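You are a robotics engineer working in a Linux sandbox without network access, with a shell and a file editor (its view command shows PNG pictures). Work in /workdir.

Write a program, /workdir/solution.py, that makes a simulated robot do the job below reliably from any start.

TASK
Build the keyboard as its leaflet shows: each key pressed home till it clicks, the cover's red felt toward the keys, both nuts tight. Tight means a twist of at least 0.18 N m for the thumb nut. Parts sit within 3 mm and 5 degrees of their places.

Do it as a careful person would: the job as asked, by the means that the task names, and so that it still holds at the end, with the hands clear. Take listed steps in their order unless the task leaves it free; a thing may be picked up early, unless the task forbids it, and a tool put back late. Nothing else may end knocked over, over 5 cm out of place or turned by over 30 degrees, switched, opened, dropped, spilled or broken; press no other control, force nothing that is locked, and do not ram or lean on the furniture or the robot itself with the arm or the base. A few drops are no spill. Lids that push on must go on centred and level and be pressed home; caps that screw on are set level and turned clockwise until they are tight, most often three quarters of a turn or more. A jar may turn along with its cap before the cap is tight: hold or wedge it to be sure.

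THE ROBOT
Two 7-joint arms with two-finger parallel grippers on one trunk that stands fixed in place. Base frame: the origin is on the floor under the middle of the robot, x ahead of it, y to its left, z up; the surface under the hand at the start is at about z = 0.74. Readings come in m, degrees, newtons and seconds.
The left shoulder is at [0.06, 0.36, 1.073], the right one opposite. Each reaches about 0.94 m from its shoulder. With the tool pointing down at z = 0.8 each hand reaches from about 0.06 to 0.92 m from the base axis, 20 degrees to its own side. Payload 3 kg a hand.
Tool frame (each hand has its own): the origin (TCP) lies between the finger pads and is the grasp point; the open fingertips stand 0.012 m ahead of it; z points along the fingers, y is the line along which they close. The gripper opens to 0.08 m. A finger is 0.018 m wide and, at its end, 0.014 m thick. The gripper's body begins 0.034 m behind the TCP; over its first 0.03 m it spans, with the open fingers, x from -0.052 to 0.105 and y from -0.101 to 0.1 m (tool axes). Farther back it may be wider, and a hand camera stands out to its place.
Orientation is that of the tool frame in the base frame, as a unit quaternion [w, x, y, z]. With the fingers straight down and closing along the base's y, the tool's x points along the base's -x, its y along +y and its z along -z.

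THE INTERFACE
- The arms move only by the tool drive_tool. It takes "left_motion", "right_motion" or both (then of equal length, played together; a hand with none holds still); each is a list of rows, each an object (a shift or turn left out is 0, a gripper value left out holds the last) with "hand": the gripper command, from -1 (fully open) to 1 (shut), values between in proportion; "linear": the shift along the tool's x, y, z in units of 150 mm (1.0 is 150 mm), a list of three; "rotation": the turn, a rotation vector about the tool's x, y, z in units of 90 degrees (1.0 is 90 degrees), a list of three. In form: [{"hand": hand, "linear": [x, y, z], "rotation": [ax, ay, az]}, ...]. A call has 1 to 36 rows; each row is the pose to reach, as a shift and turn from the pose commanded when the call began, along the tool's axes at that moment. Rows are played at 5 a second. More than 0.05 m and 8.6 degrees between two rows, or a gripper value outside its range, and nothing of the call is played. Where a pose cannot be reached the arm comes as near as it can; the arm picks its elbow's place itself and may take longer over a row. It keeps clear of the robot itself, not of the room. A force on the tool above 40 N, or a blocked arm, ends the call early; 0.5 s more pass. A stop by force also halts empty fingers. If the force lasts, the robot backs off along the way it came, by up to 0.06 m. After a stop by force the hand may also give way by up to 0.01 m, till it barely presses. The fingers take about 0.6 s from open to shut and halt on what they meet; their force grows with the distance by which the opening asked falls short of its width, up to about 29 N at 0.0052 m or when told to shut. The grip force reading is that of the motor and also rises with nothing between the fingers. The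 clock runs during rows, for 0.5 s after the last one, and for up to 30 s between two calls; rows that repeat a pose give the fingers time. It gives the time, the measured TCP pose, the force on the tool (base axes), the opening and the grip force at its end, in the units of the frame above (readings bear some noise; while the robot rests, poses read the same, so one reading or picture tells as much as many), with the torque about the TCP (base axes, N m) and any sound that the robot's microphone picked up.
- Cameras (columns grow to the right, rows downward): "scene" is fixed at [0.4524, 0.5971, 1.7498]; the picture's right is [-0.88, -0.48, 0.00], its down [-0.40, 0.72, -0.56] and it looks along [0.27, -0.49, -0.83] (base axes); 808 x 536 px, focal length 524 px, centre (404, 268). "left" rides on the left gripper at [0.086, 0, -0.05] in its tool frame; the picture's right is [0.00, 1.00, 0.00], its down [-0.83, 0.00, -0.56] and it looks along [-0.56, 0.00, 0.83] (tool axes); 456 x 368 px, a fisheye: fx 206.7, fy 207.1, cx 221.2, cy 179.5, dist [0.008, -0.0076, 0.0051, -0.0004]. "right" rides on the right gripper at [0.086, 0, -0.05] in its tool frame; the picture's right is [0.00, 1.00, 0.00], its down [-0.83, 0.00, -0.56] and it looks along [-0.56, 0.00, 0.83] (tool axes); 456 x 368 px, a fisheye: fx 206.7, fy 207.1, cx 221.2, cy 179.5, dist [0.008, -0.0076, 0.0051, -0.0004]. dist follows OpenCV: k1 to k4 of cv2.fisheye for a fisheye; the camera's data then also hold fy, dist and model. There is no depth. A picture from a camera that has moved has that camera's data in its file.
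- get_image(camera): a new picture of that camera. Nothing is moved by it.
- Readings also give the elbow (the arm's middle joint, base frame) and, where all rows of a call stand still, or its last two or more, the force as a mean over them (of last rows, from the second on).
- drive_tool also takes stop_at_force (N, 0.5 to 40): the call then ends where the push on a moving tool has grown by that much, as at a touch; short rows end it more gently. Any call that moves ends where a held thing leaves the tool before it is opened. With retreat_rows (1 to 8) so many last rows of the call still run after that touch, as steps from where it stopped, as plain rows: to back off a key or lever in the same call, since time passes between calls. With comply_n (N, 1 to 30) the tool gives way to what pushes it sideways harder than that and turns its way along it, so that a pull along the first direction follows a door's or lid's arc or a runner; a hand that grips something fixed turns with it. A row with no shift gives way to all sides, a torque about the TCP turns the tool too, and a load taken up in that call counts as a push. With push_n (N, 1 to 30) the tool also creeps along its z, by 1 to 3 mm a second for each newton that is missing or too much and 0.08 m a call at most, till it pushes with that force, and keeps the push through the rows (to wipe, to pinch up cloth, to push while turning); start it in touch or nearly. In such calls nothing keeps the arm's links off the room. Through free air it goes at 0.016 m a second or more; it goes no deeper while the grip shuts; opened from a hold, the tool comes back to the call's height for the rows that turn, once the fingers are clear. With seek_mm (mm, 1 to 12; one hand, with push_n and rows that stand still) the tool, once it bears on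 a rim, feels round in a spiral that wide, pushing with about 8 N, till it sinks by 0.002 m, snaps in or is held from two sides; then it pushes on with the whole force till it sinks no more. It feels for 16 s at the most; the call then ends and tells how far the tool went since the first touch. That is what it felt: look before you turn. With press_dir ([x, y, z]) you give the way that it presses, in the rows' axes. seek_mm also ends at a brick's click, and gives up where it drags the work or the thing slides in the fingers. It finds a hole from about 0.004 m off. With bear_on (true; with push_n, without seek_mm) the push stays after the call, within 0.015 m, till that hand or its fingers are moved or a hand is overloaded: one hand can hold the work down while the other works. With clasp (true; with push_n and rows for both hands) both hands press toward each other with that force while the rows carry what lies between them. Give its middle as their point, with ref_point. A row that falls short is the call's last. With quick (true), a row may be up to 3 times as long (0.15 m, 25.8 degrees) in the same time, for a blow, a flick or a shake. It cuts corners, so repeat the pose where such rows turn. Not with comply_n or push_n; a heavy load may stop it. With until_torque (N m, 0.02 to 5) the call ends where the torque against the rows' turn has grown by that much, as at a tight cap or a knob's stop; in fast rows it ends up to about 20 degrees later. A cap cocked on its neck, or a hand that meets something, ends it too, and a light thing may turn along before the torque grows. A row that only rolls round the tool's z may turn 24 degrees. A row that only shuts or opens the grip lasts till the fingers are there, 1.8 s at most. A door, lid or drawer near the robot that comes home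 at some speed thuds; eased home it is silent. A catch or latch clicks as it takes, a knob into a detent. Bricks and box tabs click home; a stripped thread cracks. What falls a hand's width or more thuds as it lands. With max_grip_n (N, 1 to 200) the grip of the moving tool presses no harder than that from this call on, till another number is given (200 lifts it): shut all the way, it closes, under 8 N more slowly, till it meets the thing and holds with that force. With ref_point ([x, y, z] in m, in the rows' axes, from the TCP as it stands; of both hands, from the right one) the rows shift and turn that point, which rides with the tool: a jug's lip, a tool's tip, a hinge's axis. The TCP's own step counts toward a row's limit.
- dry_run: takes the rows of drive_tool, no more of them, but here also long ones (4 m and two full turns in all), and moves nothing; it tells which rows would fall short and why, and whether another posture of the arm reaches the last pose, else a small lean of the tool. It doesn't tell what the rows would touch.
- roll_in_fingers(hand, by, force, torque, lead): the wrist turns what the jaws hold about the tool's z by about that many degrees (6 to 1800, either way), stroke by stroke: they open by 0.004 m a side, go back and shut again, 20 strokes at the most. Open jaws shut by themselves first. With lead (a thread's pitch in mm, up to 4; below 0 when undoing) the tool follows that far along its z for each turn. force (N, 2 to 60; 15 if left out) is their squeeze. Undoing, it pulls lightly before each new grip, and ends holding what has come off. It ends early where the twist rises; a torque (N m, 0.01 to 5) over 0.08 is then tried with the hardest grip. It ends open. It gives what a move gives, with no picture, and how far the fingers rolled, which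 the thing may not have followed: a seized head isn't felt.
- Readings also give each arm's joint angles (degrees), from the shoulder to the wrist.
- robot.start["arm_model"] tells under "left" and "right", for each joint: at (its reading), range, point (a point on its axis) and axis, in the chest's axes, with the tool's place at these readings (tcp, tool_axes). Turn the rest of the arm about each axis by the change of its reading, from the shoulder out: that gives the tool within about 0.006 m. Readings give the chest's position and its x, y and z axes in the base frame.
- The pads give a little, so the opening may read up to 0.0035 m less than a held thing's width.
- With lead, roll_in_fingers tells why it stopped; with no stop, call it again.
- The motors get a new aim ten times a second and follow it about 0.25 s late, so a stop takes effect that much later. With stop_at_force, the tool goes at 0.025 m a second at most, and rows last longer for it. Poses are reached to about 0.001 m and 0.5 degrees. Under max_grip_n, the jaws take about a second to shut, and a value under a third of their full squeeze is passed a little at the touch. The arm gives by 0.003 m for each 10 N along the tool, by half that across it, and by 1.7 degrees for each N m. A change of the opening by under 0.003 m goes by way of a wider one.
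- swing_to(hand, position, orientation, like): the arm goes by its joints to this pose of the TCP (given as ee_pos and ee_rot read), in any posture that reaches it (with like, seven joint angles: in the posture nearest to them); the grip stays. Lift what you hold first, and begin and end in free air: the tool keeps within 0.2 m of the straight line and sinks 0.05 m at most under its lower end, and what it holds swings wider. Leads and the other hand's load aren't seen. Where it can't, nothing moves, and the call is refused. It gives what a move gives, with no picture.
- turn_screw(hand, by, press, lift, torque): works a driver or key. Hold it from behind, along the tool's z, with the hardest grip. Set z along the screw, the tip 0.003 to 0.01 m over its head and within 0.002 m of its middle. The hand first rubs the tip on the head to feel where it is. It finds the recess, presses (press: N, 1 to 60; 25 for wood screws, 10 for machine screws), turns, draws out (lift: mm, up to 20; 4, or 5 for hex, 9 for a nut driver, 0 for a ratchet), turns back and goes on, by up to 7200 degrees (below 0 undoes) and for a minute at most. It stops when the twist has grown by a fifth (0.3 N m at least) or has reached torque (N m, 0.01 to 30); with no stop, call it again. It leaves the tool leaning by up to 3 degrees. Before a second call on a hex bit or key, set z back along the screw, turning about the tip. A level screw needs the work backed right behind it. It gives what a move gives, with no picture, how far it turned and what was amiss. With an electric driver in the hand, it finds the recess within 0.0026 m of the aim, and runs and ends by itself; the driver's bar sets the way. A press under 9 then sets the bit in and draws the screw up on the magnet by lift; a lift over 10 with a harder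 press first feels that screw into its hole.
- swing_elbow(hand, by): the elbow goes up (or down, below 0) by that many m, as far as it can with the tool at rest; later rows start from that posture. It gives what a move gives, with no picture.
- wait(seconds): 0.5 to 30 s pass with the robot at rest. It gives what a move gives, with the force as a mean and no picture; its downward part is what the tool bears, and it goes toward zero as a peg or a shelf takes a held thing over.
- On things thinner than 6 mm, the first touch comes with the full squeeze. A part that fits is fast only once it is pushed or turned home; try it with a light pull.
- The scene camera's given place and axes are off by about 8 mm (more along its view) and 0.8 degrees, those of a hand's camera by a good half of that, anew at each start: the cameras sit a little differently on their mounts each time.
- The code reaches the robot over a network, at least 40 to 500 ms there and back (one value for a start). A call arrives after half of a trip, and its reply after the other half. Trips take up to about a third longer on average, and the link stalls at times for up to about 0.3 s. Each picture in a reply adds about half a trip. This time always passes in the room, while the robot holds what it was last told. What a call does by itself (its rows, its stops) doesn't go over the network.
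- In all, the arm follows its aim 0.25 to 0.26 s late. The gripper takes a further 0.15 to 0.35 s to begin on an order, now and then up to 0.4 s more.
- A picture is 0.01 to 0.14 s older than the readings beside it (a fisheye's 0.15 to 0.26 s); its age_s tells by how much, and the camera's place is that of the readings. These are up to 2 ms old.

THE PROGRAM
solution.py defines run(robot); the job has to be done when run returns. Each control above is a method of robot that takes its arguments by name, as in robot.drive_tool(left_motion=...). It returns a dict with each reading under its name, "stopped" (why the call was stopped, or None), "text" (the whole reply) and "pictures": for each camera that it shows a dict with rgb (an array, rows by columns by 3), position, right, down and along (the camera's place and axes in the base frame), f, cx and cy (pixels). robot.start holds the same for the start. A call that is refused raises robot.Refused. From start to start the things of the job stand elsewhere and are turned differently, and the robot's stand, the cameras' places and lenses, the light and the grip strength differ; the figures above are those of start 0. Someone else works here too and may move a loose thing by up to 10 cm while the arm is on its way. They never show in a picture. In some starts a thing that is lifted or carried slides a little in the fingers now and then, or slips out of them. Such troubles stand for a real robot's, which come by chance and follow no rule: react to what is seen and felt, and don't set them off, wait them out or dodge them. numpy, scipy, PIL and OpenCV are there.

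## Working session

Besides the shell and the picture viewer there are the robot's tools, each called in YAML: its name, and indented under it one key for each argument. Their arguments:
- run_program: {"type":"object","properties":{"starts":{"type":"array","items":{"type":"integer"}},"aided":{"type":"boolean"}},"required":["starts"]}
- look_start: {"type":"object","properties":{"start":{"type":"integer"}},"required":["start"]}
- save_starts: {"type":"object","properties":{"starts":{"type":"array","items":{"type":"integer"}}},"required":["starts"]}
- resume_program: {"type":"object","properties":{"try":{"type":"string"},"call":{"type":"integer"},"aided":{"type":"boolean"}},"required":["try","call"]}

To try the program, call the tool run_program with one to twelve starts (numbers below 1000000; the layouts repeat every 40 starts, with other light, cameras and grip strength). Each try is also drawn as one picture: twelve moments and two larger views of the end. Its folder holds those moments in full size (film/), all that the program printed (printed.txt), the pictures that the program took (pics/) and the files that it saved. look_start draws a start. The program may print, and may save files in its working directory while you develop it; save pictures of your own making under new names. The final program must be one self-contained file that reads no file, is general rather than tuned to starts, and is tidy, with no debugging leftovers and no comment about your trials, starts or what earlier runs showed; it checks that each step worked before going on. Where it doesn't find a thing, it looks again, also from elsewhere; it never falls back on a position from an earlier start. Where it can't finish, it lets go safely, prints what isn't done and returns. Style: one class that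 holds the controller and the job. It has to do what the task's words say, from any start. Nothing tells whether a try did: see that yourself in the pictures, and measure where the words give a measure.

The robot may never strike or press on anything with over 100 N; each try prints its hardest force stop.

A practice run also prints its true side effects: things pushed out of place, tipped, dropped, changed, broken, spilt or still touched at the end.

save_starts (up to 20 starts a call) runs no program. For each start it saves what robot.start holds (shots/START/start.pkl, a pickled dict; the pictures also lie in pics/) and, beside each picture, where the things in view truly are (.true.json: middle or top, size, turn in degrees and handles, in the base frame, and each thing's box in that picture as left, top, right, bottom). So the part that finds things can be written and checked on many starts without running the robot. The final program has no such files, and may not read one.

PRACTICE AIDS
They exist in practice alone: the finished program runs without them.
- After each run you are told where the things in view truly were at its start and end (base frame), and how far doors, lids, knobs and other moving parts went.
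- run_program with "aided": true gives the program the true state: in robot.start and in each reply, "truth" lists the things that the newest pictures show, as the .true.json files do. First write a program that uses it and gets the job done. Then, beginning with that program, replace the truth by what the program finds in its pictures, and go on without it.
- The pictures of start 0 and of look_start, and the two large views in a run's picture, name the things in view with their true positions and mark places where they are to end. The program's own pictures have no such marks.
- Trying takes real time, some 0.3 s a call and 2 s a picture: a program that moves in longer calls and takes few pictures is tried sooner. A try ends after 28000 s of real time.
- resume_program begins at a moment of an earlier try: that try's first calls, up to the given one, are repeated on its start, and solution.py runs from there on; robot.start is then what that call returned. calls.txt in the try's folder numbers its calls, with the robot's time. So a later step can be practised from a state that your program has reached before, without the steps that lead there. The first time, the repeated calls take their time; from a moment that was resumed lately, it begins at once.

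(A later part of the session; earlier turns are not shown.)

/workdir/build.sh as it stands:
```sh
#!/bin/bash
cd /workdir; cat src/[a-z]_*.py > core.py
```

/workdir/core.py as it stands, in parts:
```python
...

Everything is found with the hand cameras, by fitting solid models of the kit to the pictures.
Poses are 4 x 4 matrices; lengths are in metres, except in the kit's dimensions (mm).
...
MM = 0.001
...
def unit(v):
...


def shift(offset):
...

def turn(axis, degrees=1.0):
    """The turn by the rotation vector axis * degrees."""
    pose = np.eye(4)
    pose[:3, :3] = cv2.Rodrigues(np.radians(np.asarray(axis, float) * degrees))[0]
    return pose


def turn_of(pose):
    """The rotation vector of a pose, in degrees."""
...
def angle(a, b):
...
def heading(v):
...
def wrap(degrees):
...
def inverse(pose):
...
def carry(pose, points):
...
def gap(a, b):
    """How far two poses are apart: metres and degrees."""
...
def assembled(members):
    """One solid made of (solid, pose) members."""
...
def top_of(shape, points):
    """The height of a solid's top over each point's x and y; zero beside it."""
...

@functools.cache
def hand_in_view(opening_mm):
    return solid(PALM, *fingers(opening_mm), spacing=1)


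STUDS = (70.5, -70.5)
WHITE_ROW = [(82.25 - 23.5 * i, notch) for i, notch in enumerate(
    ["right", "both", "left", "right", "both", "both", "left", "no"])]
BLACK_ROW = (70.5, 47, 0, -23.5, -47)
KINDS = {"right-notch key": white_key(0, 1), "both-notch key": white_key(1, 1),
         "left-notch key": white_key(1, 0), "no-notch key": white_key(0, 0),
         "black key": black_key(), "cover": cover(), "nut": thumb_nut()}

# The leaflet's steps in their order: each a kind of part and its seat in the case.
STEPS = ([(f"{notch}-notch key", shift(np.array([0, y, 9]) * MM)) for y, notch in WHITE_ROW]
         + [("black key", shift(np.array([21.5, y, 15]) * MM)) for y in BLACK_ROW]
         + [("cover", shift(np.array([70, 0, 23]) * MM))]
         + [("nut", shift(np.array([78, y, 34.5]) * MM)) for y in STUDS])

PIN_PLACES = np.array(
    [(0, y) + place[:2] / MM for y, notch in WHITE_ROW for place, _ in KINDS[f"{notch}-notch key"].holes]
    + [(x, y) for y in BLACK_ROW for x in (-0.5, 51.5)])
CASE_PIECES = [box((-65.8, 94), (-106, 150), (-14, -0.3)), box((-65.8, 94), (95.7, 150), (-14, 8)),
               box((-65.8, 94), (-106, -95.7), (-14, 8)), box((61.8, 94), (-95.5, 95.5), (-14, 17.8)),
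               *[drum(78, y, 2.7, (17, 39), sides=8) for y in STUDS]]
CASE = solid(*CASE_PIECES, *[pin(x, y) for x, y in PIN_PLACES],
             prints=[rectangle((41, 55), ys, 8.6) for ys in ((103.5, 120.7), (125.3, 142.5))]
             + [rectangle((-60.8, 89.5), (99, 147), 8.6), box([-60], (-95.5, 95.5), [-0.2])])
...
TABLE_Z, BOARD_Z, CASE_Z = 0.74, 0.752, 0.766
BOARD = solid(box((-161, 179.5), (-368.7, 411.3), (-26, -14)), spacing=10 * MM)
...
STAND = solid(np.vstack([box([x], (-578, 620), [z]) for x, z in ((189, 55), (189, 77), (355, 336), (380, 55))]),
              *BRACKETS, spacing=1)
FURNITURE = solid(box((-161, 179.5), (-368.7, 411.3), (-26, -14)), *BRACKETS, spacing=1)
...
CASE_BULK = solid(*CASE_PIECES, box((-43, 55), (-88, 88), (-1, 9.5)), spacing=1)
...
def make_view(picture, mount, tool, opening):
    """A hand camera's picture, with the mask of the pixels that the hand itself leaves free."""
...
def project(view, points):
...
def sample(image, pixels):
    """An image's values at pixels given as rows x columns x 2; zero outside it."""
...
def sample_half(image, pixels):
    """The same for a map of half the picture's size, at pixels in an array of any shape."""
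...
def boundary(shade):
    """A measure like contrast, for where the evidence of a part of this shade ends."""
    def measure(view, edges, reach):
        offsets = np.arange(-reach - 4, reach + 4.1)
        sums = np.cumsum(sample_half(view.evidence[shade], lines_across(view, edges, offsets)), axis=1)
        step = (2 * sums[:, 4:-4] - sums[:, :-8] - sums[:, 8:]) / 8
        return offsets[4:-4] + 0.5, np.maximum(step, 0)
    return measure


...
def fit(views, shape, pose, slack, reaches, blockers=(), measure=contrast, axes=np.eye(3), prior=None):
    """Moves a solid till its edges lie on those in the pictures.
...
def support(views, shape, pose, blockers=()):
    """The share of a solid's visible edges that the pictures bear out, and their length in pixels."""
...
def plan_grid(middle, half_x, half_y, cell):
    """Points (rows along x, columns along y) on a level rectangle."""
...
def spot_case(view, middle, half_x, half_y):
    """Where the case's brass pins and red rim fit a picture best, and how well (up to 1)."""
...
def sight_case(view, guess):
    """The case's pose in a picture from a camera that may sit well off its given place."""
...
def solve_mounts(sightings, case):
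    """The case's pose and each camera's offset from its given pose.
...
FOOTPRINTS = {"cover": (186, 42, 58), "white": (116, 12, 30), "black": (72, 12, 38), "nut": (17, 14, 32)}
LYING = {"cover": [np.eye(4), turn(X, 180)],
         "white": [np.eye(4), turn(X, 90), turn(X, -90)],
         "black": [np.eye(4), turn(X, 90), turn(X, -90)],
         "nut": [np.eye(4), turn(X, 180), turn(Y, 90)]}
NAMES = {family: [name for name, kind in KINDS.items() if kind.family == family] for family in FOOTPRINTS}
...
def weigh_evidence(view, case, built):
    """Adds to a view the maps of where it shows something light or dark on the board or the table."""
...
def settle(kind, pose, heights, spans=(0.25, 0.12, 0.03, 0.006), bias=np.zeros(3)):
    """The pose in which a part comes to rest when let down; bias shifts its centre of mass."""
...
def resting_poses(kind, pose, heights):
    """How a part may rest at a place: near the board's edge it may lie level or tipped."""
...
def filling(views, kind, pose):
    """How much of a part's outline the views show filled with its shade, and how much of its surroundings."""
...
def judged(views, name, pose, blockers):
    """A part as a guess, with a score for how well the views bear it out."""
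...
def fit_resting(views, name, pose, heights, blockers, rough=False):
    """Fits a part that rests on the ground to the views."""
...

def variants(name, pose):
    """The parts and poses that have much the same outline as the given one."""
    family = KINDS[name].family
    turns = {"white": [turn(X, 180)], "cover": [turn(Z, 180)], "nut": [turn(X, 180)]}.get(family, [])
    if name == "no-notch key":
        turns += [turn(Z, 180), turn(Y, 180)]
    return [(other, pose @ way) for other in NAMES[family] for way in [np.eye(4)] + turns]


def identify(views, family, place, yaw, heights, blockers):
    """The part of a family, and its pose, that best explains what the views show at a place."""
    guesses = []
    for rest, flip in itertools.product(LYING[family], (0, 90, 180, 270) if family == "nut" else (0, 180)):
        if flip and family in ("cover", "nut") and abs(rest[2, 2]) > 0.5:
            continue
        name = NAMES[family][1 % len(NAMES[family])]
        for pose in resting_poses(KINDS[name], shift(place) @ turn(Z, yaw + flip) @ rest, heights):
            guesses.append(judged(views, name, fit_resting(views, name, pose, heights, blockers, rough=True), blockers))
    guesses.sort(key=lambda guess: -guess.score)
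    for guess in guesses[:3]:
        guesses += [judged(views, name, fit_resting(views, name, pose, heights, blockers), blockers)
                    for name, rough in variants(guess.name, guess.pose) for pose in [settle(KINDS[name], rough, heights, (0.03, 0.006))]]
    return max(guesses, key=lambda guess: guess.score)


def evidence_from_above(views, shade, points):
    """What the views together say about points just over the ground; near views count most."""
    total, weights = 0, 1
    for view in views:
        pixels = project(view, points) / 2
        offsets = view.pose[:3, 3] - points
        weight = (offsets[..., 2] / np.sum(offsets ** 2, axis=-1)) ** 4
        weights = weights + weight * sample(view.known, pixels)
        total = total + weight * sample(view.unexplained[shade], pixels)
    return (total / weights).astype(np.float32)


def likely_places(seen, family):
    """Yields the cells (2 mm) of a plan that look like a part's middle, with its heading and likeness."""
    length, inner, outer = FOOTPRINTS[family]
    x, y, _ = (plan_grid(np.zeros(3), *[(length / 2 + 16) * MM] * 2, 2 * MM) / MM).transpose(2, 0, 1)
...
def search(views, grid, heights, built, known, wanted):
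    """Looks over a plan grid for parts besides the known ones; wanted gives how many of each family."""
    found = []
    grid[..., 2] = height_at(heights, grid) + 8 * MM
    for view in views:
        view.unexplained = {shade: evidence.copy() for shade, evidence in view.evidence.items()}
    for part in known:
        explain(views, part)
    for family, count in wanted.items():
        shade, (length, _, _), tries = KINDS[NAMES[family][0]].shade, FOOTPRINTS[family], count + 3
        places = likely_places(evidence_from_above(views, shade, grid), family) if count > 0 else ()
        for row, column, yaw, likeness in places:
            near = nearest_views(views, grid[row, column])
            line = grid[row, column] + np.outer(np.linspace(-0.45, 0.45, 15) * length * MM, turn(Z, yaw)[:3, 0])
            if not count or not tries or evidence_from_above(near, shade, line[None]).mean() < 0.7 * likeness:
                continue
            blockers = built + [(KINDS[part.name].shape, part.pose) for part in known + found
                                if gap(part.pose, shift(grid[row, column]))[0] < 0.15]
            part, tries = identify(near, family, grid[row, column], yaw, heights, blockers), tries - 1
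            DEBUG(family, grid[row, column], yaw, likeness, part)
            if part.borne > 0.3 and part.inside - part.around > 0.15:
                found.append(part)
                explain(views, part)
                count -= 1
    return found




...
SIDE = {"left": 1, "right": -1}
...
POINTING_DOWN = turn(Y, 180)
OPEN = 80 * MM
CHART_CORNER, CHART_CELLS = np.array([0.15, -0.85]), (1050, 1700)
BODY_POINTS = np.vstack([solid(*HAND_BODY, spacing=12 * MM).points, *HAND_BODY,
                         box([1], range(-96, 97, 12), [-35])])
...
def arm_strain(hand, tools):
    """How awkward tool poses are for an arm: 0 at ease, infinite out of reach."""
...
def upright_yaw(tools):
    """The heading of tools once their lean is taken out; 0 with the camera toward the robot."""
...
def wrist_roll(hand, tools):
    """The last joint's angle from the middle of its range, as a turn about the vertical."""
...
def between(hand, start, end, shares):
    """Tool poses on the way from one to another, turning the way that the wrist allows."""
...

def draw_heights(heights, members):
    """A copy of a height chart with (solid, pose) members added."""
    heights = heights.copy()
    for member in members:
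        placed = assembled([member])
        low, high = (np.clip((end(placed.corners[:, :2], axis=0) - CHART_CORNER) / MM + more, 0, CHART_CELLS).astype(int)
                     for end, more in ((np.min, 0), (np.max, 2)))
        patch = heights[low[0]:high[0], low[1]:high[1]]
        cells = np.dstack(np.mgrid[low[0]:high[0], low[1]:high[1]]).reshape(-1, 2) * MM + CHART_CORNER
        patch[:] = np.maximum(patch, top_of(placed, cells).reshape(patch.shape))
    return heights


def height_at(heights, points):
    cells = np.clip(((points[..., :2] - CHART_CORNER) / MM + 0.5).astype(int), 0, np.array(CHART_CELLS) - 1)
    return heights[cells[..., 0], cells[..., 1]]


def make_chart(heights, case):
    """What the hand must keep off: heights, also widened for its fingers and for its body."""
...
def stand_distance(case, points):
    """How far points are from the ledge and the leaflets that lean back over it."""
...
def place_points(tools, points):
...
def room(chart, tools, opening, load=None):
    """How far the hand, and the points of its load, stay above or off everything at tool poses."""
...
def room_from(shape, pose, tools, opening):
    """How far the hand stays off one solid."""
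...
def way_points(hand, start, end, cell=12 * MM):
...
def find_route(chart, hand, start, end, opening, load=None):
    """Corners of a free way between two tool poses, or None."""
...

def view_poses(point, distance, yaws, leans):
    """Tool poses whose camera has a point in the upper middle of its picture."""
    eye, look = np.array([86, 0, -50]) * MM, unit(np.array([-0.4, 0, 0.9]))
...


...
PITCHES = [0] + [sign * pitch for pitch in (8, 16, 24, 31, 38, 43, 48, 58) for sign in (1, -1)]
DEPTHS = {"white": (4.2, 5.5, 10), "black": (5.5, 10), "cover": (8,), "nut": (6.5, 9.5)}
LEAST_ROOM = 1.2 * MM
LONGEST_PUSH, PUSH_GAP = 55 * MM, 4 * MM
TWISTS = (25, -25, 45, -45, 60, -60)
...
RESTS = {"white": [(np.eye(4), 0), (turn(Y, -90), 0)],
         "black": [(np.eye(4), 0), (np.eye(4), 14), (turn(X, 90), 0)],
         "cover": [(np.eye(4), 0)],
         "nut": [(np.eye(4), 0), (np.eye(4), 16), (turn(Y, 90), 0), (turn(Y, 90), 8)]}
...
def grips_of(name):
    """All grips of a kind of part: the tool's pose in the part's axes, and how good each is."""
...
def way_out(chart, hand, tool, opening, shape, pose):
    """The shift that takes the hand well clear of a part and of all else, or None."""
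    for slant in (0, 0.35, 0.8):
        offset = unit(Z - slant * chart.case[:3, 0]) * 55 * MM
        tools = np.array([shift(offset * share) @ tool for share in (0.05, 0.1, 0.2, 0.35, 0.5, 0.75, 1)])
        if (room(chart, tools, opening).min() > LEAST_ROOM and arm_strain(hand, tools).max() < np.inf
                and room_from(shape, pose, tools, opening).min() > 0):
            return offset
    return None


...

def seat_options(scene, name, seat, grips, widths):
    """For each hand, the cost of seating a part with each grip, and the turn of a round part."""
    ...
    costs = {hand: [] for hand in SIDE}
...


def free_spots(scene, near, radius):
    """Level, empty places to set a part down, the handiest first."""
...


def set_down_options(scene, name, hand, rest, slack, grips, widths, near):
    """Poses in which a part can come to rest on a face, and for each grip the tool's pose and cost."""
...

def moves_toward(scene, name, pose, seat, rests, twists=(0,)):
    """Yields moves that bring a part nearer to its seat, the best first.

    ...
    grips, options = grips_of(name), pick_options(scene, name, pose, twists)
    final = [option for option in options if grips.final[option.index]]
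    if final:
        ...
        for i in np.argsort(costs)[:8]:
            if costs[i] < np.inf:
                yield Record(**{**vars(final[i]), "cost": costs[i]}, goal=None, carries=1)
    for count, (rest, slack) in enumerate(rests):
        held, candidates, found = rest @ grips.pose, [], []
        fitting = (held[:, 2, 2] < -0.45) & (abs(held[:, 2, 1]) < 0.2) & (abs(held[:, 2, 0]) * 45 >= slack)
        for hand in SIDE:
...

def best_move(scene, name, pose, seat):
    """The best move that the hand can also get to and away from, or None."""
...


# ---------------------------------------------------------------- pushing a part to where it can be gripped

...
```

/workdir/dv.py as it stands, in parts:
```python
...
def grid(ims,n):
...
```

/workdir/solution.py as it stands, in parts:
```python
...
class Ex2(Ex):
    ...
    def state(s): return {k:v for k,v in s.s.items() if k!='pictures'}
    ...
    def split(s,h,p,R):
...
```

```bash
cd /workdir && df -h . | tail -1 && python3 - <<'E'
s=open('src/f_find.py').read()
s=s.replace('''LYING = {"cover": [np.eye(4), turn(X, 180)],''','''LYING = {"cover": [turn(Z, 90)],''')
a=s.index('def variants'); b=s.index('def evidence_from_above')
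s=s[:a]+'''def variants(name, pose):
    """The parts and poses that have much the same outline as the given one."""
    family = KINDS[name].family
    turns = {"white": [turn(X, 180)], "cover": [turn(Z, 180)], "nut": [turn(X, 180)]}.get(family, [])
    return [(other, pose @ way) for other in NAMES[family] for way in [np.eye(4)] + turns]


def identify(views, family, place, yaw, heights, blockers, expected=None):
    """The part of a family that best explains what the views show at a place, with its rivals by name."""
    guesses, name = [], NAMES[family][1 % len(NAMES[family])]
    if expected:
        guesses.append(judged(views, expected.name, fit_resting(views, expected.name, expected.pose, heights, blockers), blockers))
    for rest, flip in itertools.product(LYING[family], (0, 90, 180, 270) if family == "nut" else (0, 180)):
        if not flip or family in ("white", "black") or abs(rest[2, 2]) < 0.5:
            for pose in resting_poses(KINDS[name], shift(place) @ turn(Z, yaw + flip) @ rest, heights):
                guesses.append(judged(views, name, fit_resting(views, name, pose, heights, blockers, rough=True), blockers))
    leaders = []
    for guess in sorted(guesses, key=lambda guess: -guess.score):
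        if len(leaders) < 3 and all(gap(guess.pose, other.pose)[1] > 4 for other in leaders):
            leaders.append(guess)
    for leader in leaders:
        for name, pose in variants(leader.name, leader.pose):
            if leader.score > leaders[0].score - 0.25:
                pose = settle(KINDS[name], pose, heights, (0.03, 0.006))
                guesses.append(judged(views, name, fit_resting(views, name, pose, heights, blockers), blockers))
    guesses.sort(key=lambda guess: guess.score)
    return Record(**vars(guesses[-1]), rivals={guess.name: guess for guess in guesses}, inspected=False)


def credible(part):
    return part.borne > 0.3 and part.inside - part.around > 0.15 and part.length > 60


def fit_held(view, name, held, blockers):
    """Where a gripped part sits in the tool frame, even if it slid or swung between the pads."""
    shape, axes, found = KINDS[name].shape, view.tool[:3, :3], []
    slide = held[:3, 0] * [1, 0, 1] if abs(held[1, 0]) < 0.5 else X
    for distance, swing in itertools.product((0, 3, -3, 7, -7, 12, -12), (0, 6, -6)):
        start = view.tool @ shift(distance * MM * slide) @ turn(Y, swing) @ held
        pose = fit([view], shape, start, (3, 0.4, 3, 0.7, 4, 0.7), (5, 4, 3, 2, 1.5), blockers, axes=axes)
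        change = gap(pose, view.tool @ held)
        borne = support([view], shape, pose, blockers)[0]
        found.append((borne - change[0] / 0.5 - change[1] / 400, borne, inverse(view.tool) @ pose))
    return max(found, key=lambda each: each[0])[1:]


'''+s[b:]
s=s.replace('''            DEBUG(family, grid[row, column], yaw, likeness, part)
            if part.borne > 0.3 and part.inside - part.around > 0.15:''','''            if credible(part):''')
s=s.replace('''        total = total + weight * sample(view.unexplained[shade], pixels)''','''        total = total + weight * sample(view.unexplained[shade], pixels)''')
open('src/f_find.py','w').write(s)

s=open('src/g_reach.py').read()
a=s.index('def view_poses')
s=s[:a]+'''@functools.cache
def camera_stances(distance):
    """Tool poses that have the origin in the upper part of the picture, and how awkward each is."""
    found = []
    for yaw, pitch, ahead, aside in itertools.product(range(0, 360, 15), (0, 12, -12, 24, -24), (26, 10), (0, 22, -22)):
        look = (turn(Y, -ahead) @ turn(X, aside))[:3, 2]
        found.append((turn(Z, yaw) @ POINTING_DOWN @ turn(Y, pitch) @ shift(-EYE - distance * look),
                      abs(pitch) / 40 + abs(aside) / 40))
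    return [np.array(column) for column in zip(*found)]


def view_options(chart, hand, start, point, toward, distance, yaw=None):
    """Yields costs and tool poses for looking at a point from about the direction toward."""
    tools, costs = camera_stances(distance)
    tools = shift(point) @ tools
    eyes = place_points(tools, EYE[None])[:, 0]
    costs = (costs + arm_strain(hand, tools) + np.degrees(np.arccos(np.clip(unit(eyes - point) @ unit(toward), -1, 1))) / 12
             + abs(wrist_roll(hand, tools) - wrist_roll(hand, start)) / 120
             + (0 if yaw is None else abs(wrap(upright_yaw(tools) - yaw)) / 20))
    for i in np.argsort(costs)[:300]:
        sight = point + np.outer(np.linspace(0.15, 1, 20), eyes[i] - point)
        if (costs[i] < np.inf and room(chart, tools[[i]], OPEN)[0] > 18 * MM and stand_distance(chart.case, sight).min() > 8 * MM
                and (sight[:, 2] > height_at(chart.wide, sight)).all()):
            yield costs[i], tools[i]
'''
s=s.replace('OPEN = 80 * MM\n','OPEN = 80 * MM\nEYE = np.array([86, 0, -50]) * MM\n')
open('src/g_reach.py','w').write(s)

s=open('src/h_plan.py').read()
s=s.replace('''    for slant in (0, 0.35, 0.8):
        offset = unit(Z - slant * chart.case[:3, 0]) * 55 * MM
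        tools = np.array([shift(offset * share) @ tool for share in (0.05, 0.1, 0.2, 0.35, 0.5, 0.75, 1)])
        if (room(chart, tools, opening).min() > LEAST_ROOM and arm_strain(hand, tools).max() < np.inf
                and room_from(shape, pose, tools, opening).min() > 0):
            return offset
    return None''','''    shares = np.array([0.05, 0.1, 0.2, 0.35, 0.5, 0.75, 1])
    for wanted, slant in itertools.product((14 * MM, 5 * MM), (0, 0.2, 0.45, 0.8)):
        offset = unit(Z - slant * chart.case[:3, 0]) * 55 * MM
        tools = np.array([shift(offset * share) @ tool for share in shares])
        if ((room(chart, tools, opening) > np.maximum(LEAST_ROOM, wanted * shares ** 2)).all()
                and arm_strain(hand, tools).max() < np.inf and room_from(shape, pose, tools, opening).min() > 0):
            return offset
    return None''')
a=s.index('def seat_options'); b=s.index('def free_spots')
s=s[:a]+'''def release_height(chart, tools, widths):
    """How far above its seat a part must be let go for the fingers to stay off its neighbours."""
    return np.maximum(LEAST_ROOM - np.minimum(*(room(chart, tools, widths + s) for s in (0, RELEASE + MM))), 0)


def seat_options(scene, name, seat, grips, widths):
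    """For each hand, the cost of seating a part with each grip, and the turn of a round part."""
    spins = range(0, 360, 15) if name == "nut" else [0]
    highest = {"nut": 0, "cover": 12}.get(name, 7.5) * MM
    costs = {hand: [] for hand in SIDE}
    for spin in spins:
        tools = seat @ turn(Z, spin) @ grips
        lift = release_height(scene.chart, tools, widths)
        for hand in SIDE:
            strain = np.maximum(arm_strain(hand, tools), arm_strain(hand, shift(35 * MM * Z) @ tools))
            if name == "nut":
                strain = strain + np.minimum(sum(arm_strain(hand, seat @ turn(Z, spin + s) @ grips) for s in (30, -30)), 5)
            costs[hand].append(np.where(lift <= highest, strain + lift / (8 * MM), np.inf))
    return {hand: (np.min(cost, axis=0), np.array(spins)[np.argmin(cost, axis=0)]) for hand, cost in costs.items()}


'''+s[b:]
s=s.replace('LEAST_ROOM = 1.2 * MM\n','LEAST_ROOM, RELEASE = 1.2 * MM, 7 * MM\n')
s=s.replace('''def moves_toward(scene, name, pose, seat, rests, twists=(0,)):''','''def moves_toward(scene, name, pose, seat, rests, twists=(0,), direct=True):''')
s=s.replace('''    final = [option for option in options if grips.final[option.index]]''','''    final = [option for option in options if direct and grips.final[option.index]]''')
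s=s.replace('''            if costs[i] < np.inf:
                yield Record(**{**vars(final[i]), "cost": costs[i]}, goal=None, carries=1)''','''            if costs[i] < np.inf:
                option = final[i]
                spin = seating[option.hand][1][index.index(option.index)]
                yield Record(**{**vars(option), "cost": costs[i]}, goal=None, carries=1,
                             release=seat @ turn(Z, spin) @ grips.pose[option.index])''')
a=s.index('def best_move'); b=s.index('# ---------------------------------------------------------------- pushing')
s=s[:a]+'''def good_moves(scene, name, pose, seat, direct=True):
    """Yields the moves that the hand can also get to and away from, the best first."""
    for twists in ((0,), TWISTS):
        for move in moves_toward(scene, name, pose, seat, RESTS[KINDS[name].family], twists, direct):
            move.lift = way_out(scene.chart, move.hand, move.tool, move.opening, KINDS[name].shape, move.part)
            if move.lift is not None:
                yield move


'''+s[b:]
open('src/h_plan.py','w').write(s)
E
cat > src/i_job.py <<'E'


# ---------------------------------------------------------------- the controller and the job

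PARKED = {hand: shift([0.38, 0.48 * side, 1.0]) @ POINTING_DOWN for hand, side in SIDE.items()}
ENTRY = {"white": 9.5 * MM, "black": 9.5 * MM, "cover": 21 * MM, "nut": 11 * MM}
THREAD_PITCH, TIGHT = 0.9 * MM, 0.25


class Setback(Exception):
    """Something did not go as planned; the step may be tried again."""


class Builder:
    """Drives the robot and keeps track of the case, the loose parts and the steps that are done."""

    def __init__(self, robot):
        self.robot, self.state, self.sounds = robot, robot.start, []
        self.mounts = {hand: np.eye(4) for hand in SIDE}
        self.bench = self.case = self.ground = None
        self.loose, self.seated, self.lost_at = [], [], []
        self.held = None

    # ------------------------------------------------------------ readings and plain moves

    def tool(self, hand):
        w, x, y, z = self.state[f"{hand}_ee_rot"]
        pose = shift(self.state[f"{hand}_ee_pos"])
        pose[:3, :3] = Rotation.from_quat([x, y, z, w]).as_matrix()
        return pose

    def width(self, hand):
        return self.state[f"{hand}_width"]

    def rows(self, hand, poses):
        steps = inverse(self.tool(hand)) @ np.array(poses)
        return [{"linear": (step[:3, 3] / 0.15).tolist(), "rotation": (turn_of(step) / 90).tolist()} for step in steps]

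    def drive(self, hand, rows, **options):
        """Plays rows; says whether they were stopped early. A load that is gone is a setback."""
        self.state = self.robot.drive_tool(**{f"{hand}_motion": rows}, **options)
        self.sounds.append(str(self.state.get("heard")))
        if self.held and self.held.hand == hand and self.width(hand) < self.held.width - 3.5 * MM:
            self.lost_at.append(self.tool(hand)[:3, 3])
            name, self.held = self.held.name, None
            raise Setback(f"the {name} left the fingers")
        return bool(self.state["stopped"])

    def open_to(self, hand, opening, **options):
        self.drive(hand, [{"hand": float(np.clip(1 - 2 * opening / OPEN, -1, 1))}], **options)

    def glide(self, hand, target):
        """Moves through free air, starting and ending softly."""
        path = way_points(hand, self.tool(hand), target)
        degrees = sum(gap(a, b)[1] for a, b in zip(path, path[1:]))
        for end in [path[len(path) // 2]] * (degrees > 165) + [target]:
            distance, turned = gap(self.tool(hand), end)
            shares = np.linspace(0, 1, 2 + int(1.5 * max(distance / 0.07, turned / 17, 0.7)))[1:]
            rows = self.rows(hand, between(hand, self.tool(hand), end, shares ** 2 * (3 - 2 * shares)))
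            if self.drive(hand, rows + rows[-1:], quick=True):
                raise Setback(f"the {hand} arm was stopped on its way")
        if np.greater(gap(self.tool(hand), target), (12 * MM, 5)).any():
            raise Setback(f"the {hand} arm fell short")

    def align(self, hand, target, tolerance=0.4 * MM):
        """Takes out what is left between the tool and a near pose."""
        for _ in range(4):
            if np.less(gap(self.tool(hand), target), (tolerance, tolerance / MM)).all():
                return
            self.drive(hand, self.rows(hand, [target] * 2))

    def feel(self, hand, offset, force, pace=2.5 * MM, slow_for=15 * MM):
        """Shifts the tool, the last part slowly, and stops at a touch; says whether it touched."""
        length = np.linalg.norm(offset)
        fast = max(length - slow_for, 0)
        marks = np.concatenate([np.linspace(0, fast, 1 + int(np.ceil(fast / (5 * MM))))[1:],
                                np.linspace(fast, length, 2 + int((length - fast) / pace))[1:], [length]])
        poses = [shift(unit(offset) * mark) @ self.tool(hand) for mark in marks]
        return self.drive(hand, self.rows(hand, poses), stop_at_force=force)

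    def rise(self, hand, offset):
        """Takes the tool straight away from where it worked."""
        self.glide(hand, shift(offset) @ self.tool(hand))

    def can_follow(self, hand, corners):
        """Whether the arm can go through the given poses from where it is."""
        poses = [self.tool(hand)]
        for corner in corners:
            poses += list(between(hand, poses[-1], corner, (0.25, 0.5, 0.75, 1)))
        rows, last = self.rows(hand, poses[1:]), np.zeros(3)
        for row in rows:
            rotation = np.array(row["rotation"])
            last = min(rotation, rotation - 4 * unit(rotation), key=lambda r: np.linalg.norm(r - last))
            row["rotation"] = last.tolist()
        try:
            return f"{hand} hand would fall short" not in self.robot.dry_run(**{f"{hand}_motion": rows})
        except self.robot.Refused:
            return False

    def route(self, hand, start, target, chart):
        load = carry(self.held.pose, KINDS[self.held.name].shape.points) if self.held and self.held.hand == hand else None
        return find_route(chart, hand, start, target, self.width(hand), load)

    def travel(self, hand, target):
        """Brings the tool to a pose by a way that is clear of all that is known."""
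        self.clear_other(hand)
        corners = self.route(hand, self.tool(hand), target, self.chart())
        if corners is None:
            raise Setback(f"no free way for the {hand} hand")
        for corner in corners:
            self.glide(hand, corner)

    def park(self, hand):
        if gap(self.tool(hand), PARKED[hand])[0] > 0.02:
            for corner in self.route(hand, self.tool(hand), PARKED[hand], self.chart()) or [
                    shift([-0.05, 0, 0.08]) @ self.tool(hand), PARKED[hand]]:
                self.glide(hand, corner)

    def clear_other(self, hand):
        self.park("left" if hand == "right" else "right")

    # ------------------------------------------------------------ what is where

    def built(self):
        """The solids of the case and of what is already in it."""
        return [(CASE, self.case)] + [(KINDS[name].shape, self.case @ seat) for name, seat in self.seated]

    def bulk(self):
        return [(CASE_BULK, self.case)] + self.built()[1:]

    def blockers(self, point, without=None):
        near = [part for part in self.loose if part is not without and np.linalg.norm(part.pose[:3, 3] - point) < 0.15]
        return self.bulk() + [(STAND, self.bench)] + [(KINDS[part.name].shape, part.pose) for part in near]

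    def chart(self, without=None, steps=None):
        """The heights of all things but one, with the given steps taken as done."""
        members = [(FURNITURE, self.bench), (CASE_BULK, self.case)]
        members += [(KINDS[name].shape, self.case @ seat) for name, seat in (self.seated if steps is None else steps)]
        members += [(KINDS[part.name].shape, part.pose) for part in self.loose if part is not without]
        return make_chart(draw_heights(members), self.bench)

    def missing(self):
        """How many parts of each family are neither in place nor known to lie anywhere."""
        names = [name for name, _ in self.seated] + [part.name for part in self.loose]
        return {family: sum(name in NAMES[family] for name, _ in STEPS) - sum(name in NAMES[family] for name in names)
                for family in FOOTPRINTS}

    # ------------------------------------------------------------ looking

    def photograph(self, hand):
        picture = self.robot.get_image(camera=hand)["pictures"][hand]
        return make_view(picture, self.mounts[hand], self.tool(hand), self.width(hand))

    def look(self, hands, point, toward, distance, yaw=None):
        """Takes a picture of a point from about a direction, with the hand that does it best."""
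        chart, options = self.chart(), []
        for hand in hands:
            idle = gap(self.tool(hand), PARKED[hand])[0] < 0.02
            options += [(cost + idle, hand, tool) for cost, tool in itertools.islice(
                view_options(chart, hand, self.tool(hand), point, toward, distance, yaw), 12)]
        for _, hand, tool in sorted(options, key=lambda option: option[0]):
            corners = self.route(hand, self.tool(hand), tool, chart)
            self.clear_other(hand)
            if corners and self.can_follow(hand, corners):
                if self.width(hand) < OPEN - 4 * MM:
                    self.open_to(hand, OPEN)
                for corner in corners:
                    self.glide(hand, corner)
                return self.photograph(hand)
        raise Setback("no pose to look from")

    def find_case(self):
        """Finds the case, and with it how each camera really sits on its hand."""
        middle, spots = np.array([0.7, 0, CASE_Z]), []
        for offset in (0, 0.08, -0.08, 0.16):
            for hand in SIDE:
                spots.append(spot_case(self.photograph(hand), middle, 0.16, 0.3))
            best = max(spots, key=lambda spot: spot.score)
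            if best.score > 0.3:
                break
            for hand, side in SIDE.items():
                self.glide(hand, shift([0.48 + offset, 0.22 * side, 1.0]) @ POINTING_DOWN)
        self.bench = self.case = best.pose
        sightings = []
        for hand, side in SIDE.items():
            for yaw, distance in ((0, 0.19), (-80 * side, 0.17), (-35 * side, 0.21), (30 * side, 0.2)):
                if sum(sighting[0] == hand for sighting in sightings) < 3:
                    view = self.look([hand], carry(self.case, 20 * MM * Y), turn(Z, yaw)[:3, :3] @ [-0.45, 0, 1], distance, yaw)
                    borne, pose = sight_case(view, self.case)
                    if borne > 0.42:
                        sightings.append((hand, view.given, inverse(view.pose) @ pose))
        if {sighting[0] for sighting in sightings} != set(SIDE):
            raise Setback("the case was not found")
        self.case, self.mounts = solve_mounts(sightings, self.case)
        self.bench = self.case
        self.ground = draw_heights([(BOARD, self.bench)])

    def add_finds(self, views, grid):
        for view in views:
            if not hasattr(view, "evidence"):
                weigh_evidence(view, self.bench, self.bulk())
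        self.loose += search(views, grid, self.ground, self.bulk() + [(STAND, self.bench)], self.loose, self.missing())

    def survey(self, offset=(0, 0)):
        """Looks over the whole table for the parts that are missing."""
        views = []
        for hand, side in SIDE.items():
            for x, y in ((50, 85), (50, 250), (50, 410), (-185, 410), (-185, 250), (-185, 85)):
                point = carry(self.bench, np.array([x + offset[0], 20 + side * y + offset[1], -14]) * MM)
                views.append(self.look([hand], point, [-0.45, 0, 1], 0.23, yaw=0))
        self.add_finds(views, carry(self.bench, plan_grid(np.array([-0.07, 0.02, 0]), 0.33, 0.58, 2 * MM)))

    def look_for_missing(self, rounds):
        """Looks where things went missing, and then everywhere."""
        while self.lost_at:
            point = self.lost_at.pop() * [1, 1, 0] + BOARD_Z * Z
            for toward in ([-0.3, 0, 1], [-0.3, 0.5, 1], [-0.3, -0.5, 1]):
                if any(self.missing().values()):
                    self.add_finds([self.look(SIDE, point, toward, 0.23)], plan_grid(point, 0.22, 0.22, 2 * MM))
        for offset in ((0, 0), (50, 70), (-50, -70))[:rounds]:
            if any(self.missing().values()):
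                self.survey(offset)

    def forget(self, part):
        self.loose = [other for other in self.loose if other is not part]

    def check_neighbours(self, views, part):
        """Makes sure that the other parts in view are still where they were."""
        gone = [other for other in self.loose if other is not part and has_gone(views, other)]
        for other in gone:
            self.forget(other)
            self.lost_at.append(other.pose[:3, 3])
        if gone:
            raise Setback(f"a {gone[0].name} has been moved")

    def inspect(self, part):
        """Looks at a part closely from two sides, to be sure what it is and how it lies."""
        kind, point = KINDS[part.name], part.pose[:3, 3]
        long = part.pose[:3, np.argmax(kind.size * (1 - abs(part.pose[2, :3])))] * [1, 1, 0]
        across = np.cross(unit(long), Z) if kind.family != "nut" else np.array([-0.6, 1.1, 0])
        views = [self.look(SIDE, point, Z + 0.55 * across * [1 if kind.family == "nut" else way, way, 0],
                           0.11 + 0.45 * kind.size.max()) for way in (1, -1)]
        for view in views:
            weigh_evidence(view, self.bench, self.bulk())
        found = identify(views, kind.family, point, heading(long), self.ground, self.blockers(point, part), part)
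        if not credible(found):
            self.forget(part)
            self.lost_at.append(point)
            raise Setback(f"the {part.name} is no longer where it was")
        vars(part).update(vars(found), inspected=True, views=views)
        self.check_neighbours(views, part)

    def confirm(self, hand, part):
        """Checks from above a part that it still lies as it did; gives the small change of its pose."""
        view = self.photograph(hand)
        weigh_evidence(view, self.bench, self.bulk())
        blockers = self.blockers(part.pose[:3, 3], part)
        alone = fit_resting([view], part.name, part.pose, self.ground, blockers)
        if has_gone([view], part) or np.greater(gap(alone, part.pose), (3 * MM, 6 if part.name != "nut" else 180)).any():
            part.inspected = False
            raise Setback(f"the {part.name} has been moved")
        self.check_neighbours([view], part)
        before, part.pose = part.pose, fit_resting(part.views + [view], part.name, part.pose, self.ground, blockers)
        return shift(part.pose[:3, 3] - before[:3, 3]) if part.name == "nut" else part.pose @ inverse(before)

    def sight_load(self):
        """Measures how the held part sits in the fingers; gives the picture."""
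        held = self.held
        view = self.photograph(held.hand)
        borne, pose = fit_held(view, held.name, held.pose, [])
        held.pose = pose
        return view

    def sight_seat(self, view):
        """Measures the case again, in the same picture as the part over it."""
        shape = assembled([(solid_, inverse(self.case) @ pose) for solid_, pose in self.built()])
        blockers = [(KINDS[self.held.name].shape, view.tool @ self.held.pose)]
        pose = fit([view], shape, self.case, (3, 3, 1, 0.3, 0.3, 1), (6, 4, 3, 2, 1.5), blockers)
        if support([view], shape, pose, blockers)[0] < 0.3:
            raise Setback("the case is not where it was")
        self.case = pose

    # ------------------------------------------------------------ handling a part

    def choose_move(self, part, seat, direct=True):
        """The best move for a part that the arm can really make, or None."""
        scene, chart = Record(chart=self.chart(part), thorough=True), self.chart()
        for move in itertools.islice(good_moves(scene, part.name, part.pose, seat, direct), 14):
            hand, hover, above = move.hand, shift(move.lift) @ move.tool, shift(40 * MM * Z) @ move.release
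            corners = find_route(chart, hand, self.tool(hand), hover, move.opening)
            self.clear_other(hand)
            if corners and self.can_follow(hand, corners + [move.tool, hover, above, move.release]):
                return move
        return None

    def pick(self, part, move):
        hand, grips = move.hand, grips_of(part.name)
        self.travel(hand, shift(move.lift) @ move.tool)
        tool = self.confirm(hand, part) @ move.tool
        self.open_to(hand, move.opening)
        self.align(hand, shift(move.lift) @ tool, 0.8 * MM)
        touched = self.feel(hand, -move.lift, 4)
        part.inspected = False
        if touched and gap(self.tool(hand), tool)[0] > 2 * MM:
            self.glide(hand, shift(move.lift) @ tool)
            raise Setback(f"the hand touched something on its way to the {part.name}")
        if not touched:
            self.align(hand, tool, 0.8 * MM)
        self.open_to(hand, 0, max_grip_n=200)
        if not -3 * MM < self.width(hand) - grips.width[move.index] < 1.5 * MM:
            self.open_to(hand, move.opening)
            self.rise(hand, move.lift)
            raise Setback(f"the fingers did not get the {part.name} squarely")
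        self.forget(part)
        self.held = Record(hand=hand, name=part.name, width=self.width(hand), pose=inverse(grips.pose[move.index]))
        self.rise(hand, move.lift)
        self.sight_load()

    def let_go(self, spare, pose):
        """Opens the fingers on the held part, which from then on counts as lying at a pose."""
        held, self.held = self.held, None
        self.open_to(held.hand, held.width + spare)
        part = Record(name=held.name, pose=pose, inside=0.8, inspected=False, rivals={}, score=0)
        self.loose.append(part)
        return part

    def set_down(self, goal, posed):
        """Lets the held part down till it stands as posed, from where it is to come to rest at goal."""
        held = self.held
        self.travel(held.hand, shift(30 * MM * Z) @ posed @ inverse(held.pose))
        self.sight_load()
        self.glide(held.hand, shift(12 * MM * Z) @ posed @ inverse(held.pose))
        self.feel(held.hand, -16 * MM * Z, 2, pace=1.2 * MM, slow_for=10 * MM)
        part = self.let_go(10 * MM, goal)
        lift = way_out(self.chart(part), held.hand, self.tool(held.hand), self.width(held.hand), KINDS[part.name].shape, goal)
        self.rise(held.hand, 55 * MM * Z if lift is None else lift)

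    def put_aside(self):
        """Sets the held part down on the nearest free spot, whichever way it can."""
        held, scene = self.held, Record(chart=self.chart())
        grip, near = inverse(held.pose), self.tool(held.hand)[:3, 3]
        rests = RESTS[KINDS[held.name].family] + [(rest, 0) for rest in (turn(X, 90), turn(X, -90), turn(X, 180))]
        for rest, slack in rests:
            goals, tools, costs = set_down_options(scene, held.name, held.hand, rest, slack, [grip], held.width, near)
            if (rest @ grip)[2, 2] < -0.45 and costs.min(initial=np.inf) < np.inf:
                return self.set_down(goals[costs.argmin()], tools[costs.argmin(), 0] @ held.pose)
        raise Setback(f"no place to set the {held.name} down")

    def nudge(self, part):
        """Pushes a part a little way toward where it can be gripped."""
        push = best_push(Record(chart=self.chart(part)), part.name, part.pose)
        if push is None:
            raise Setback(f"no way to get at the {part.name}")
        self.travel(push.hand, shift(push.lift) @ push.tool)
        tool = self.confirm(push.hand, part) @ push.tool
        self.open_to(push.hand, push.opening)
        self.align(push.hand, shift(push.lift) @ tool, 0.8 * MM)
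        part.inspected = False
        if not self.feel(push.hand, -push.lift, 4):
            self.align(push.hand, tool, 0.8 * MM)
            self.feel(push.hand, push.stroke, 6, pace=4 * MM)
            self.feel(push.hand, -3 * MM * push.way, 6)
            part.pose = push.outcome if push.length <= LONGEST_PUSH else shift(LONGEST_PUSH * push.way) @ part.pose
        self.rise(push.hand, push.lift)

    def carry_on(self, part, seat, direct=True):
        """Makes one move with a part; says whether it is now held ready for its seat."""
        move = self.choose_move(part, seat, direct)
        if move is None:
            self.nudge(part)
            return False
        self.pick(part, move)
        if move.goal is not None:
            self.set_down(move.goal, move.release @ inverse(grips_of(part.name).pose[move.index]))
        return move.goal is None

    # ------------------------------------------------------------ putting a part in its place

    def seat_pose(self, seat):
        """The tool's pose with the held part in its seat."""
        held, grip = self.held, inverse(self.held.pose)
        if held.name == "nut":
            spin = seat_options(Record(chart=self.chart()), "nut", self.case @ seat, grip[None], np.array([held.width]))[held.hand][1][0]
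            seat = seat @ turn(Z, spin)
        return self.case @ seat @ grip

    def lower_in(self, seat):
        """Lowers the held part over its pins or studs, as far as the fingers can go with it."""
        held, hand = self.held, self.held.hand
        entry = ENTRY[KINDS[held.name].family]
        hover = shift(max(entry + 8 * MM, 24 * MM) * Z)
        self.travel(hand, hover @ self.seat_pose(seat))
        for attempt in range(4):
            self.sight_seat(self.sight_load())
            part = self.tool(hand) @ held.pose
            spin = turn(Z, heading((inverse(self.case) @ part)[:3, 0]) if held.name == "nut" else 0)
            target = self.case @ seat @ spin @ inverse(held.pose)
            far = np.greater(gap(self.tool(hand), hover @ target), (4 * MM, 3)).any()
            if far:
                self.glide(hand, hover @ target)
            if far and not attempt:
                continue
            lift = release_height(self.chart(), target[None], held.width)[0]
            if lift > entry - 1.5 * MM:
                raise Setback(f"the {held.name} sits too deep in the fingers")
            self.align(hand, hover @ target, 0.6 * MM)
            if not self.feel(hand, target[:3, 3] + (entry + 2.5 * MM) * Z - self.tool(hand)[:3, 3], 4, slow_for=8 * MM):
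                self.align(hand, shift((entry + 2.5 * MM) * Z) @ target, 0.35 * MM)
                self.feel(hand, (target[2, 3] + lift - self.tool(hand)[2, 3]) * Z, 4, pace=1.2 * MM)
            if attempt >= 2 and entry - 2 * MM < self.tool(hand)[2, 3] - target[2, 3] < entry + 1.5 * MM:
                self.drive(hand, [{}] * 2, push_n=6, seek_mm=4, press_dir=(-self.tool(hand)[2, :3]).tolist())
            if self.tool(hand)[2, 3] - target[2, 3] < max(lift + 0.8 * MM, entry - 3 * MM):
                return
            self.glide(hand, hover @ target)
        raise Setback(f"the {held.name} does not go into its place")

    def press(self, name, seat):
        """Presses a key or the cover down with the shut fingers; gives how far above its seat it stays."""
        chart, options = self.chart(), []
        top = KINDS[name].shape.corners[:, 2].max()
        places = {"white": ((0, -4), (-30, -4)), "black": ((-2, 0),), "cover": ((0, 0),)}[KINDS[name].family]
        for (rank, place), yaw, pitch, hand in itertools.product(enumerate(places), (0, 180, 90, -90), PITCHES[:7], SIDE):
            tip = np.array([9 * np.sign(-pitch), 0, 12.4]) * MM
            tool = (self.case @ seat @ shift([place[0] * MM, place[1] * MM, top]) @ turn(Z, yaw)
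                    @ POINTING_DOWN @ turn(Y, pitch) @ shift(-tip))
            distance, degrees = gap(tool, self.tool(hand))
            options.append((arm_strain(hand, tool[None])[0] + abs(pitch) / 16 + 2 * rank + 3 * (yaw % 180 > 0)
                            + distance / 0.15 + degrees / 90, hand, tool))
        for cost, hand, tool in sorted(options, key=lambda option: option[0]):
            if cost < np.inf and room(chart, (shift(2 * MM * Z) @ tool)[None], 0)[0] > 0.5 * MM:
                self.open_to(hand, 0)
                self.travel(hand, shift(14 * MM * Z) @ tool)
                touched = self.feel(hand, -19 * MM * Z, 7, pace=1.2 * MM, slow_for=9 * MM)
                height = self.tool(hand)[2, 3] - tool[2, 3]
                self.rise(hand, 30 * MM * Z)
                return height if touched else np.inf
        raise Setback(f"no way to press the {name}")

    def turning_range(self, hand, axis):
        """How far the tool can go round a stud from where it is: clockwise and back, in degrees."""
        chart, tool, limits = self.chart(), self.tool(hand), []
        for way in (-1, 1):
            spins = way * np.arange(0, 331, 10)
            tools = np.array([shift(axis) @ turn(Z, spin) @ shift(-axis) @ tool for spin in spins])
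            good = (arm_strain(hand, tools) < np.inf) & (room(chart, tools, 34 * MM) > 0) & (abs(wrist_roll(hand, tools)) < 125)
            limits.append(spins[max(np.argmin(np.append(good[1:], False)), 0)])
        return limits

    def swing(self, hand, axis, degrees, pace, lead=0.0, **options):
        """Turns the tool about an upright axis; says whether it was stopped."""
        spins = np.linspace(0, degrees, 2 + int(abs(degrees) / pace))[1:]
        poses = [shift(axis + lead * spin / 360 * Z) @ turn(Z, spin) @ shift(-axis) @ self.tool(hand) for spin in spins]
        return self.drive(hand, self.rows(hand, poses), **options)

    def screw_down(self, seat):
        """Turns the held nut clockwise, stroke by stroke, till it is tight."""
        held, hand, turned, snug = self.held, self.held.hand, 0, False
        axis, start = (self.case @ seat)[:3, 3], self.tool(hand)
        low, high = self.turning_range(hand, axis)
        low, high = max(low, min(high - 170, 0)), min(high, max(low + 170, 0))
        low, spin = max(low, high - 170), 0
        self.open_to(hand, 0, max_grip_n=12)
        while turned < 9 * 360:
            before = self.tool(hand)
            if snug:
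                stopped = self.swing(hand, axis, max(low - spin, -70), 2, until_torque=TIGHT)
            else:
                stopped = self.swing(hand, axis, low - spin, 16, THREAD_PITCH, quick=True, until_torque=0.1)
            stroke = wrap(upright_yaw(before) - upright_yaw(self.tool(hand)))
            turned, spin, self.held = turned + stroke, spin - stroke, None
            self.open_to(hand, held.width + 8 * MM)
            if stopped and snug:
                return turned
            snug = snug or stopped
            self.swing(hand, axis, high - spin, 22, quick=True)
            spin = high
            self.align(hand, shift(axis - THREAD_PITCH * turned / 360 * Z) @ turn(Z, spin) @ shift(-axis) @ start, 0.6 * MM)
            self.open_to(hand, 0, max_grip_n=200 if snug else 12)
        raise Setback("the nut does not get tight")

    def install(self, name, seat):
        """Puts the held part in its place and makes sure that it is home."""
        hand = self.held.hand
        self.lower_in(seat)
        if name == "nut":
            self.screw_down(seat)
            self.rise(hand, 45 * MM * Z)
            return
        part = self.let_go(RELEASE, self.case @ seat)
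        self.rise(hand, 18 * MM * Z)
        if abs(self.press(name, seat)) > 1.2 * MM:
            raise Setback(f"the {name} is not home")
        self.forget(part)

    # ------------------------------------------------------------ the job

    def next_part(self, name):
        """The loose part that is most likely of the named kind, looked at closely."""
        def doubt(part):
            margin = part.score - part.rivals[name].score if name in part.rivals else 0.3 * (part.name != name)
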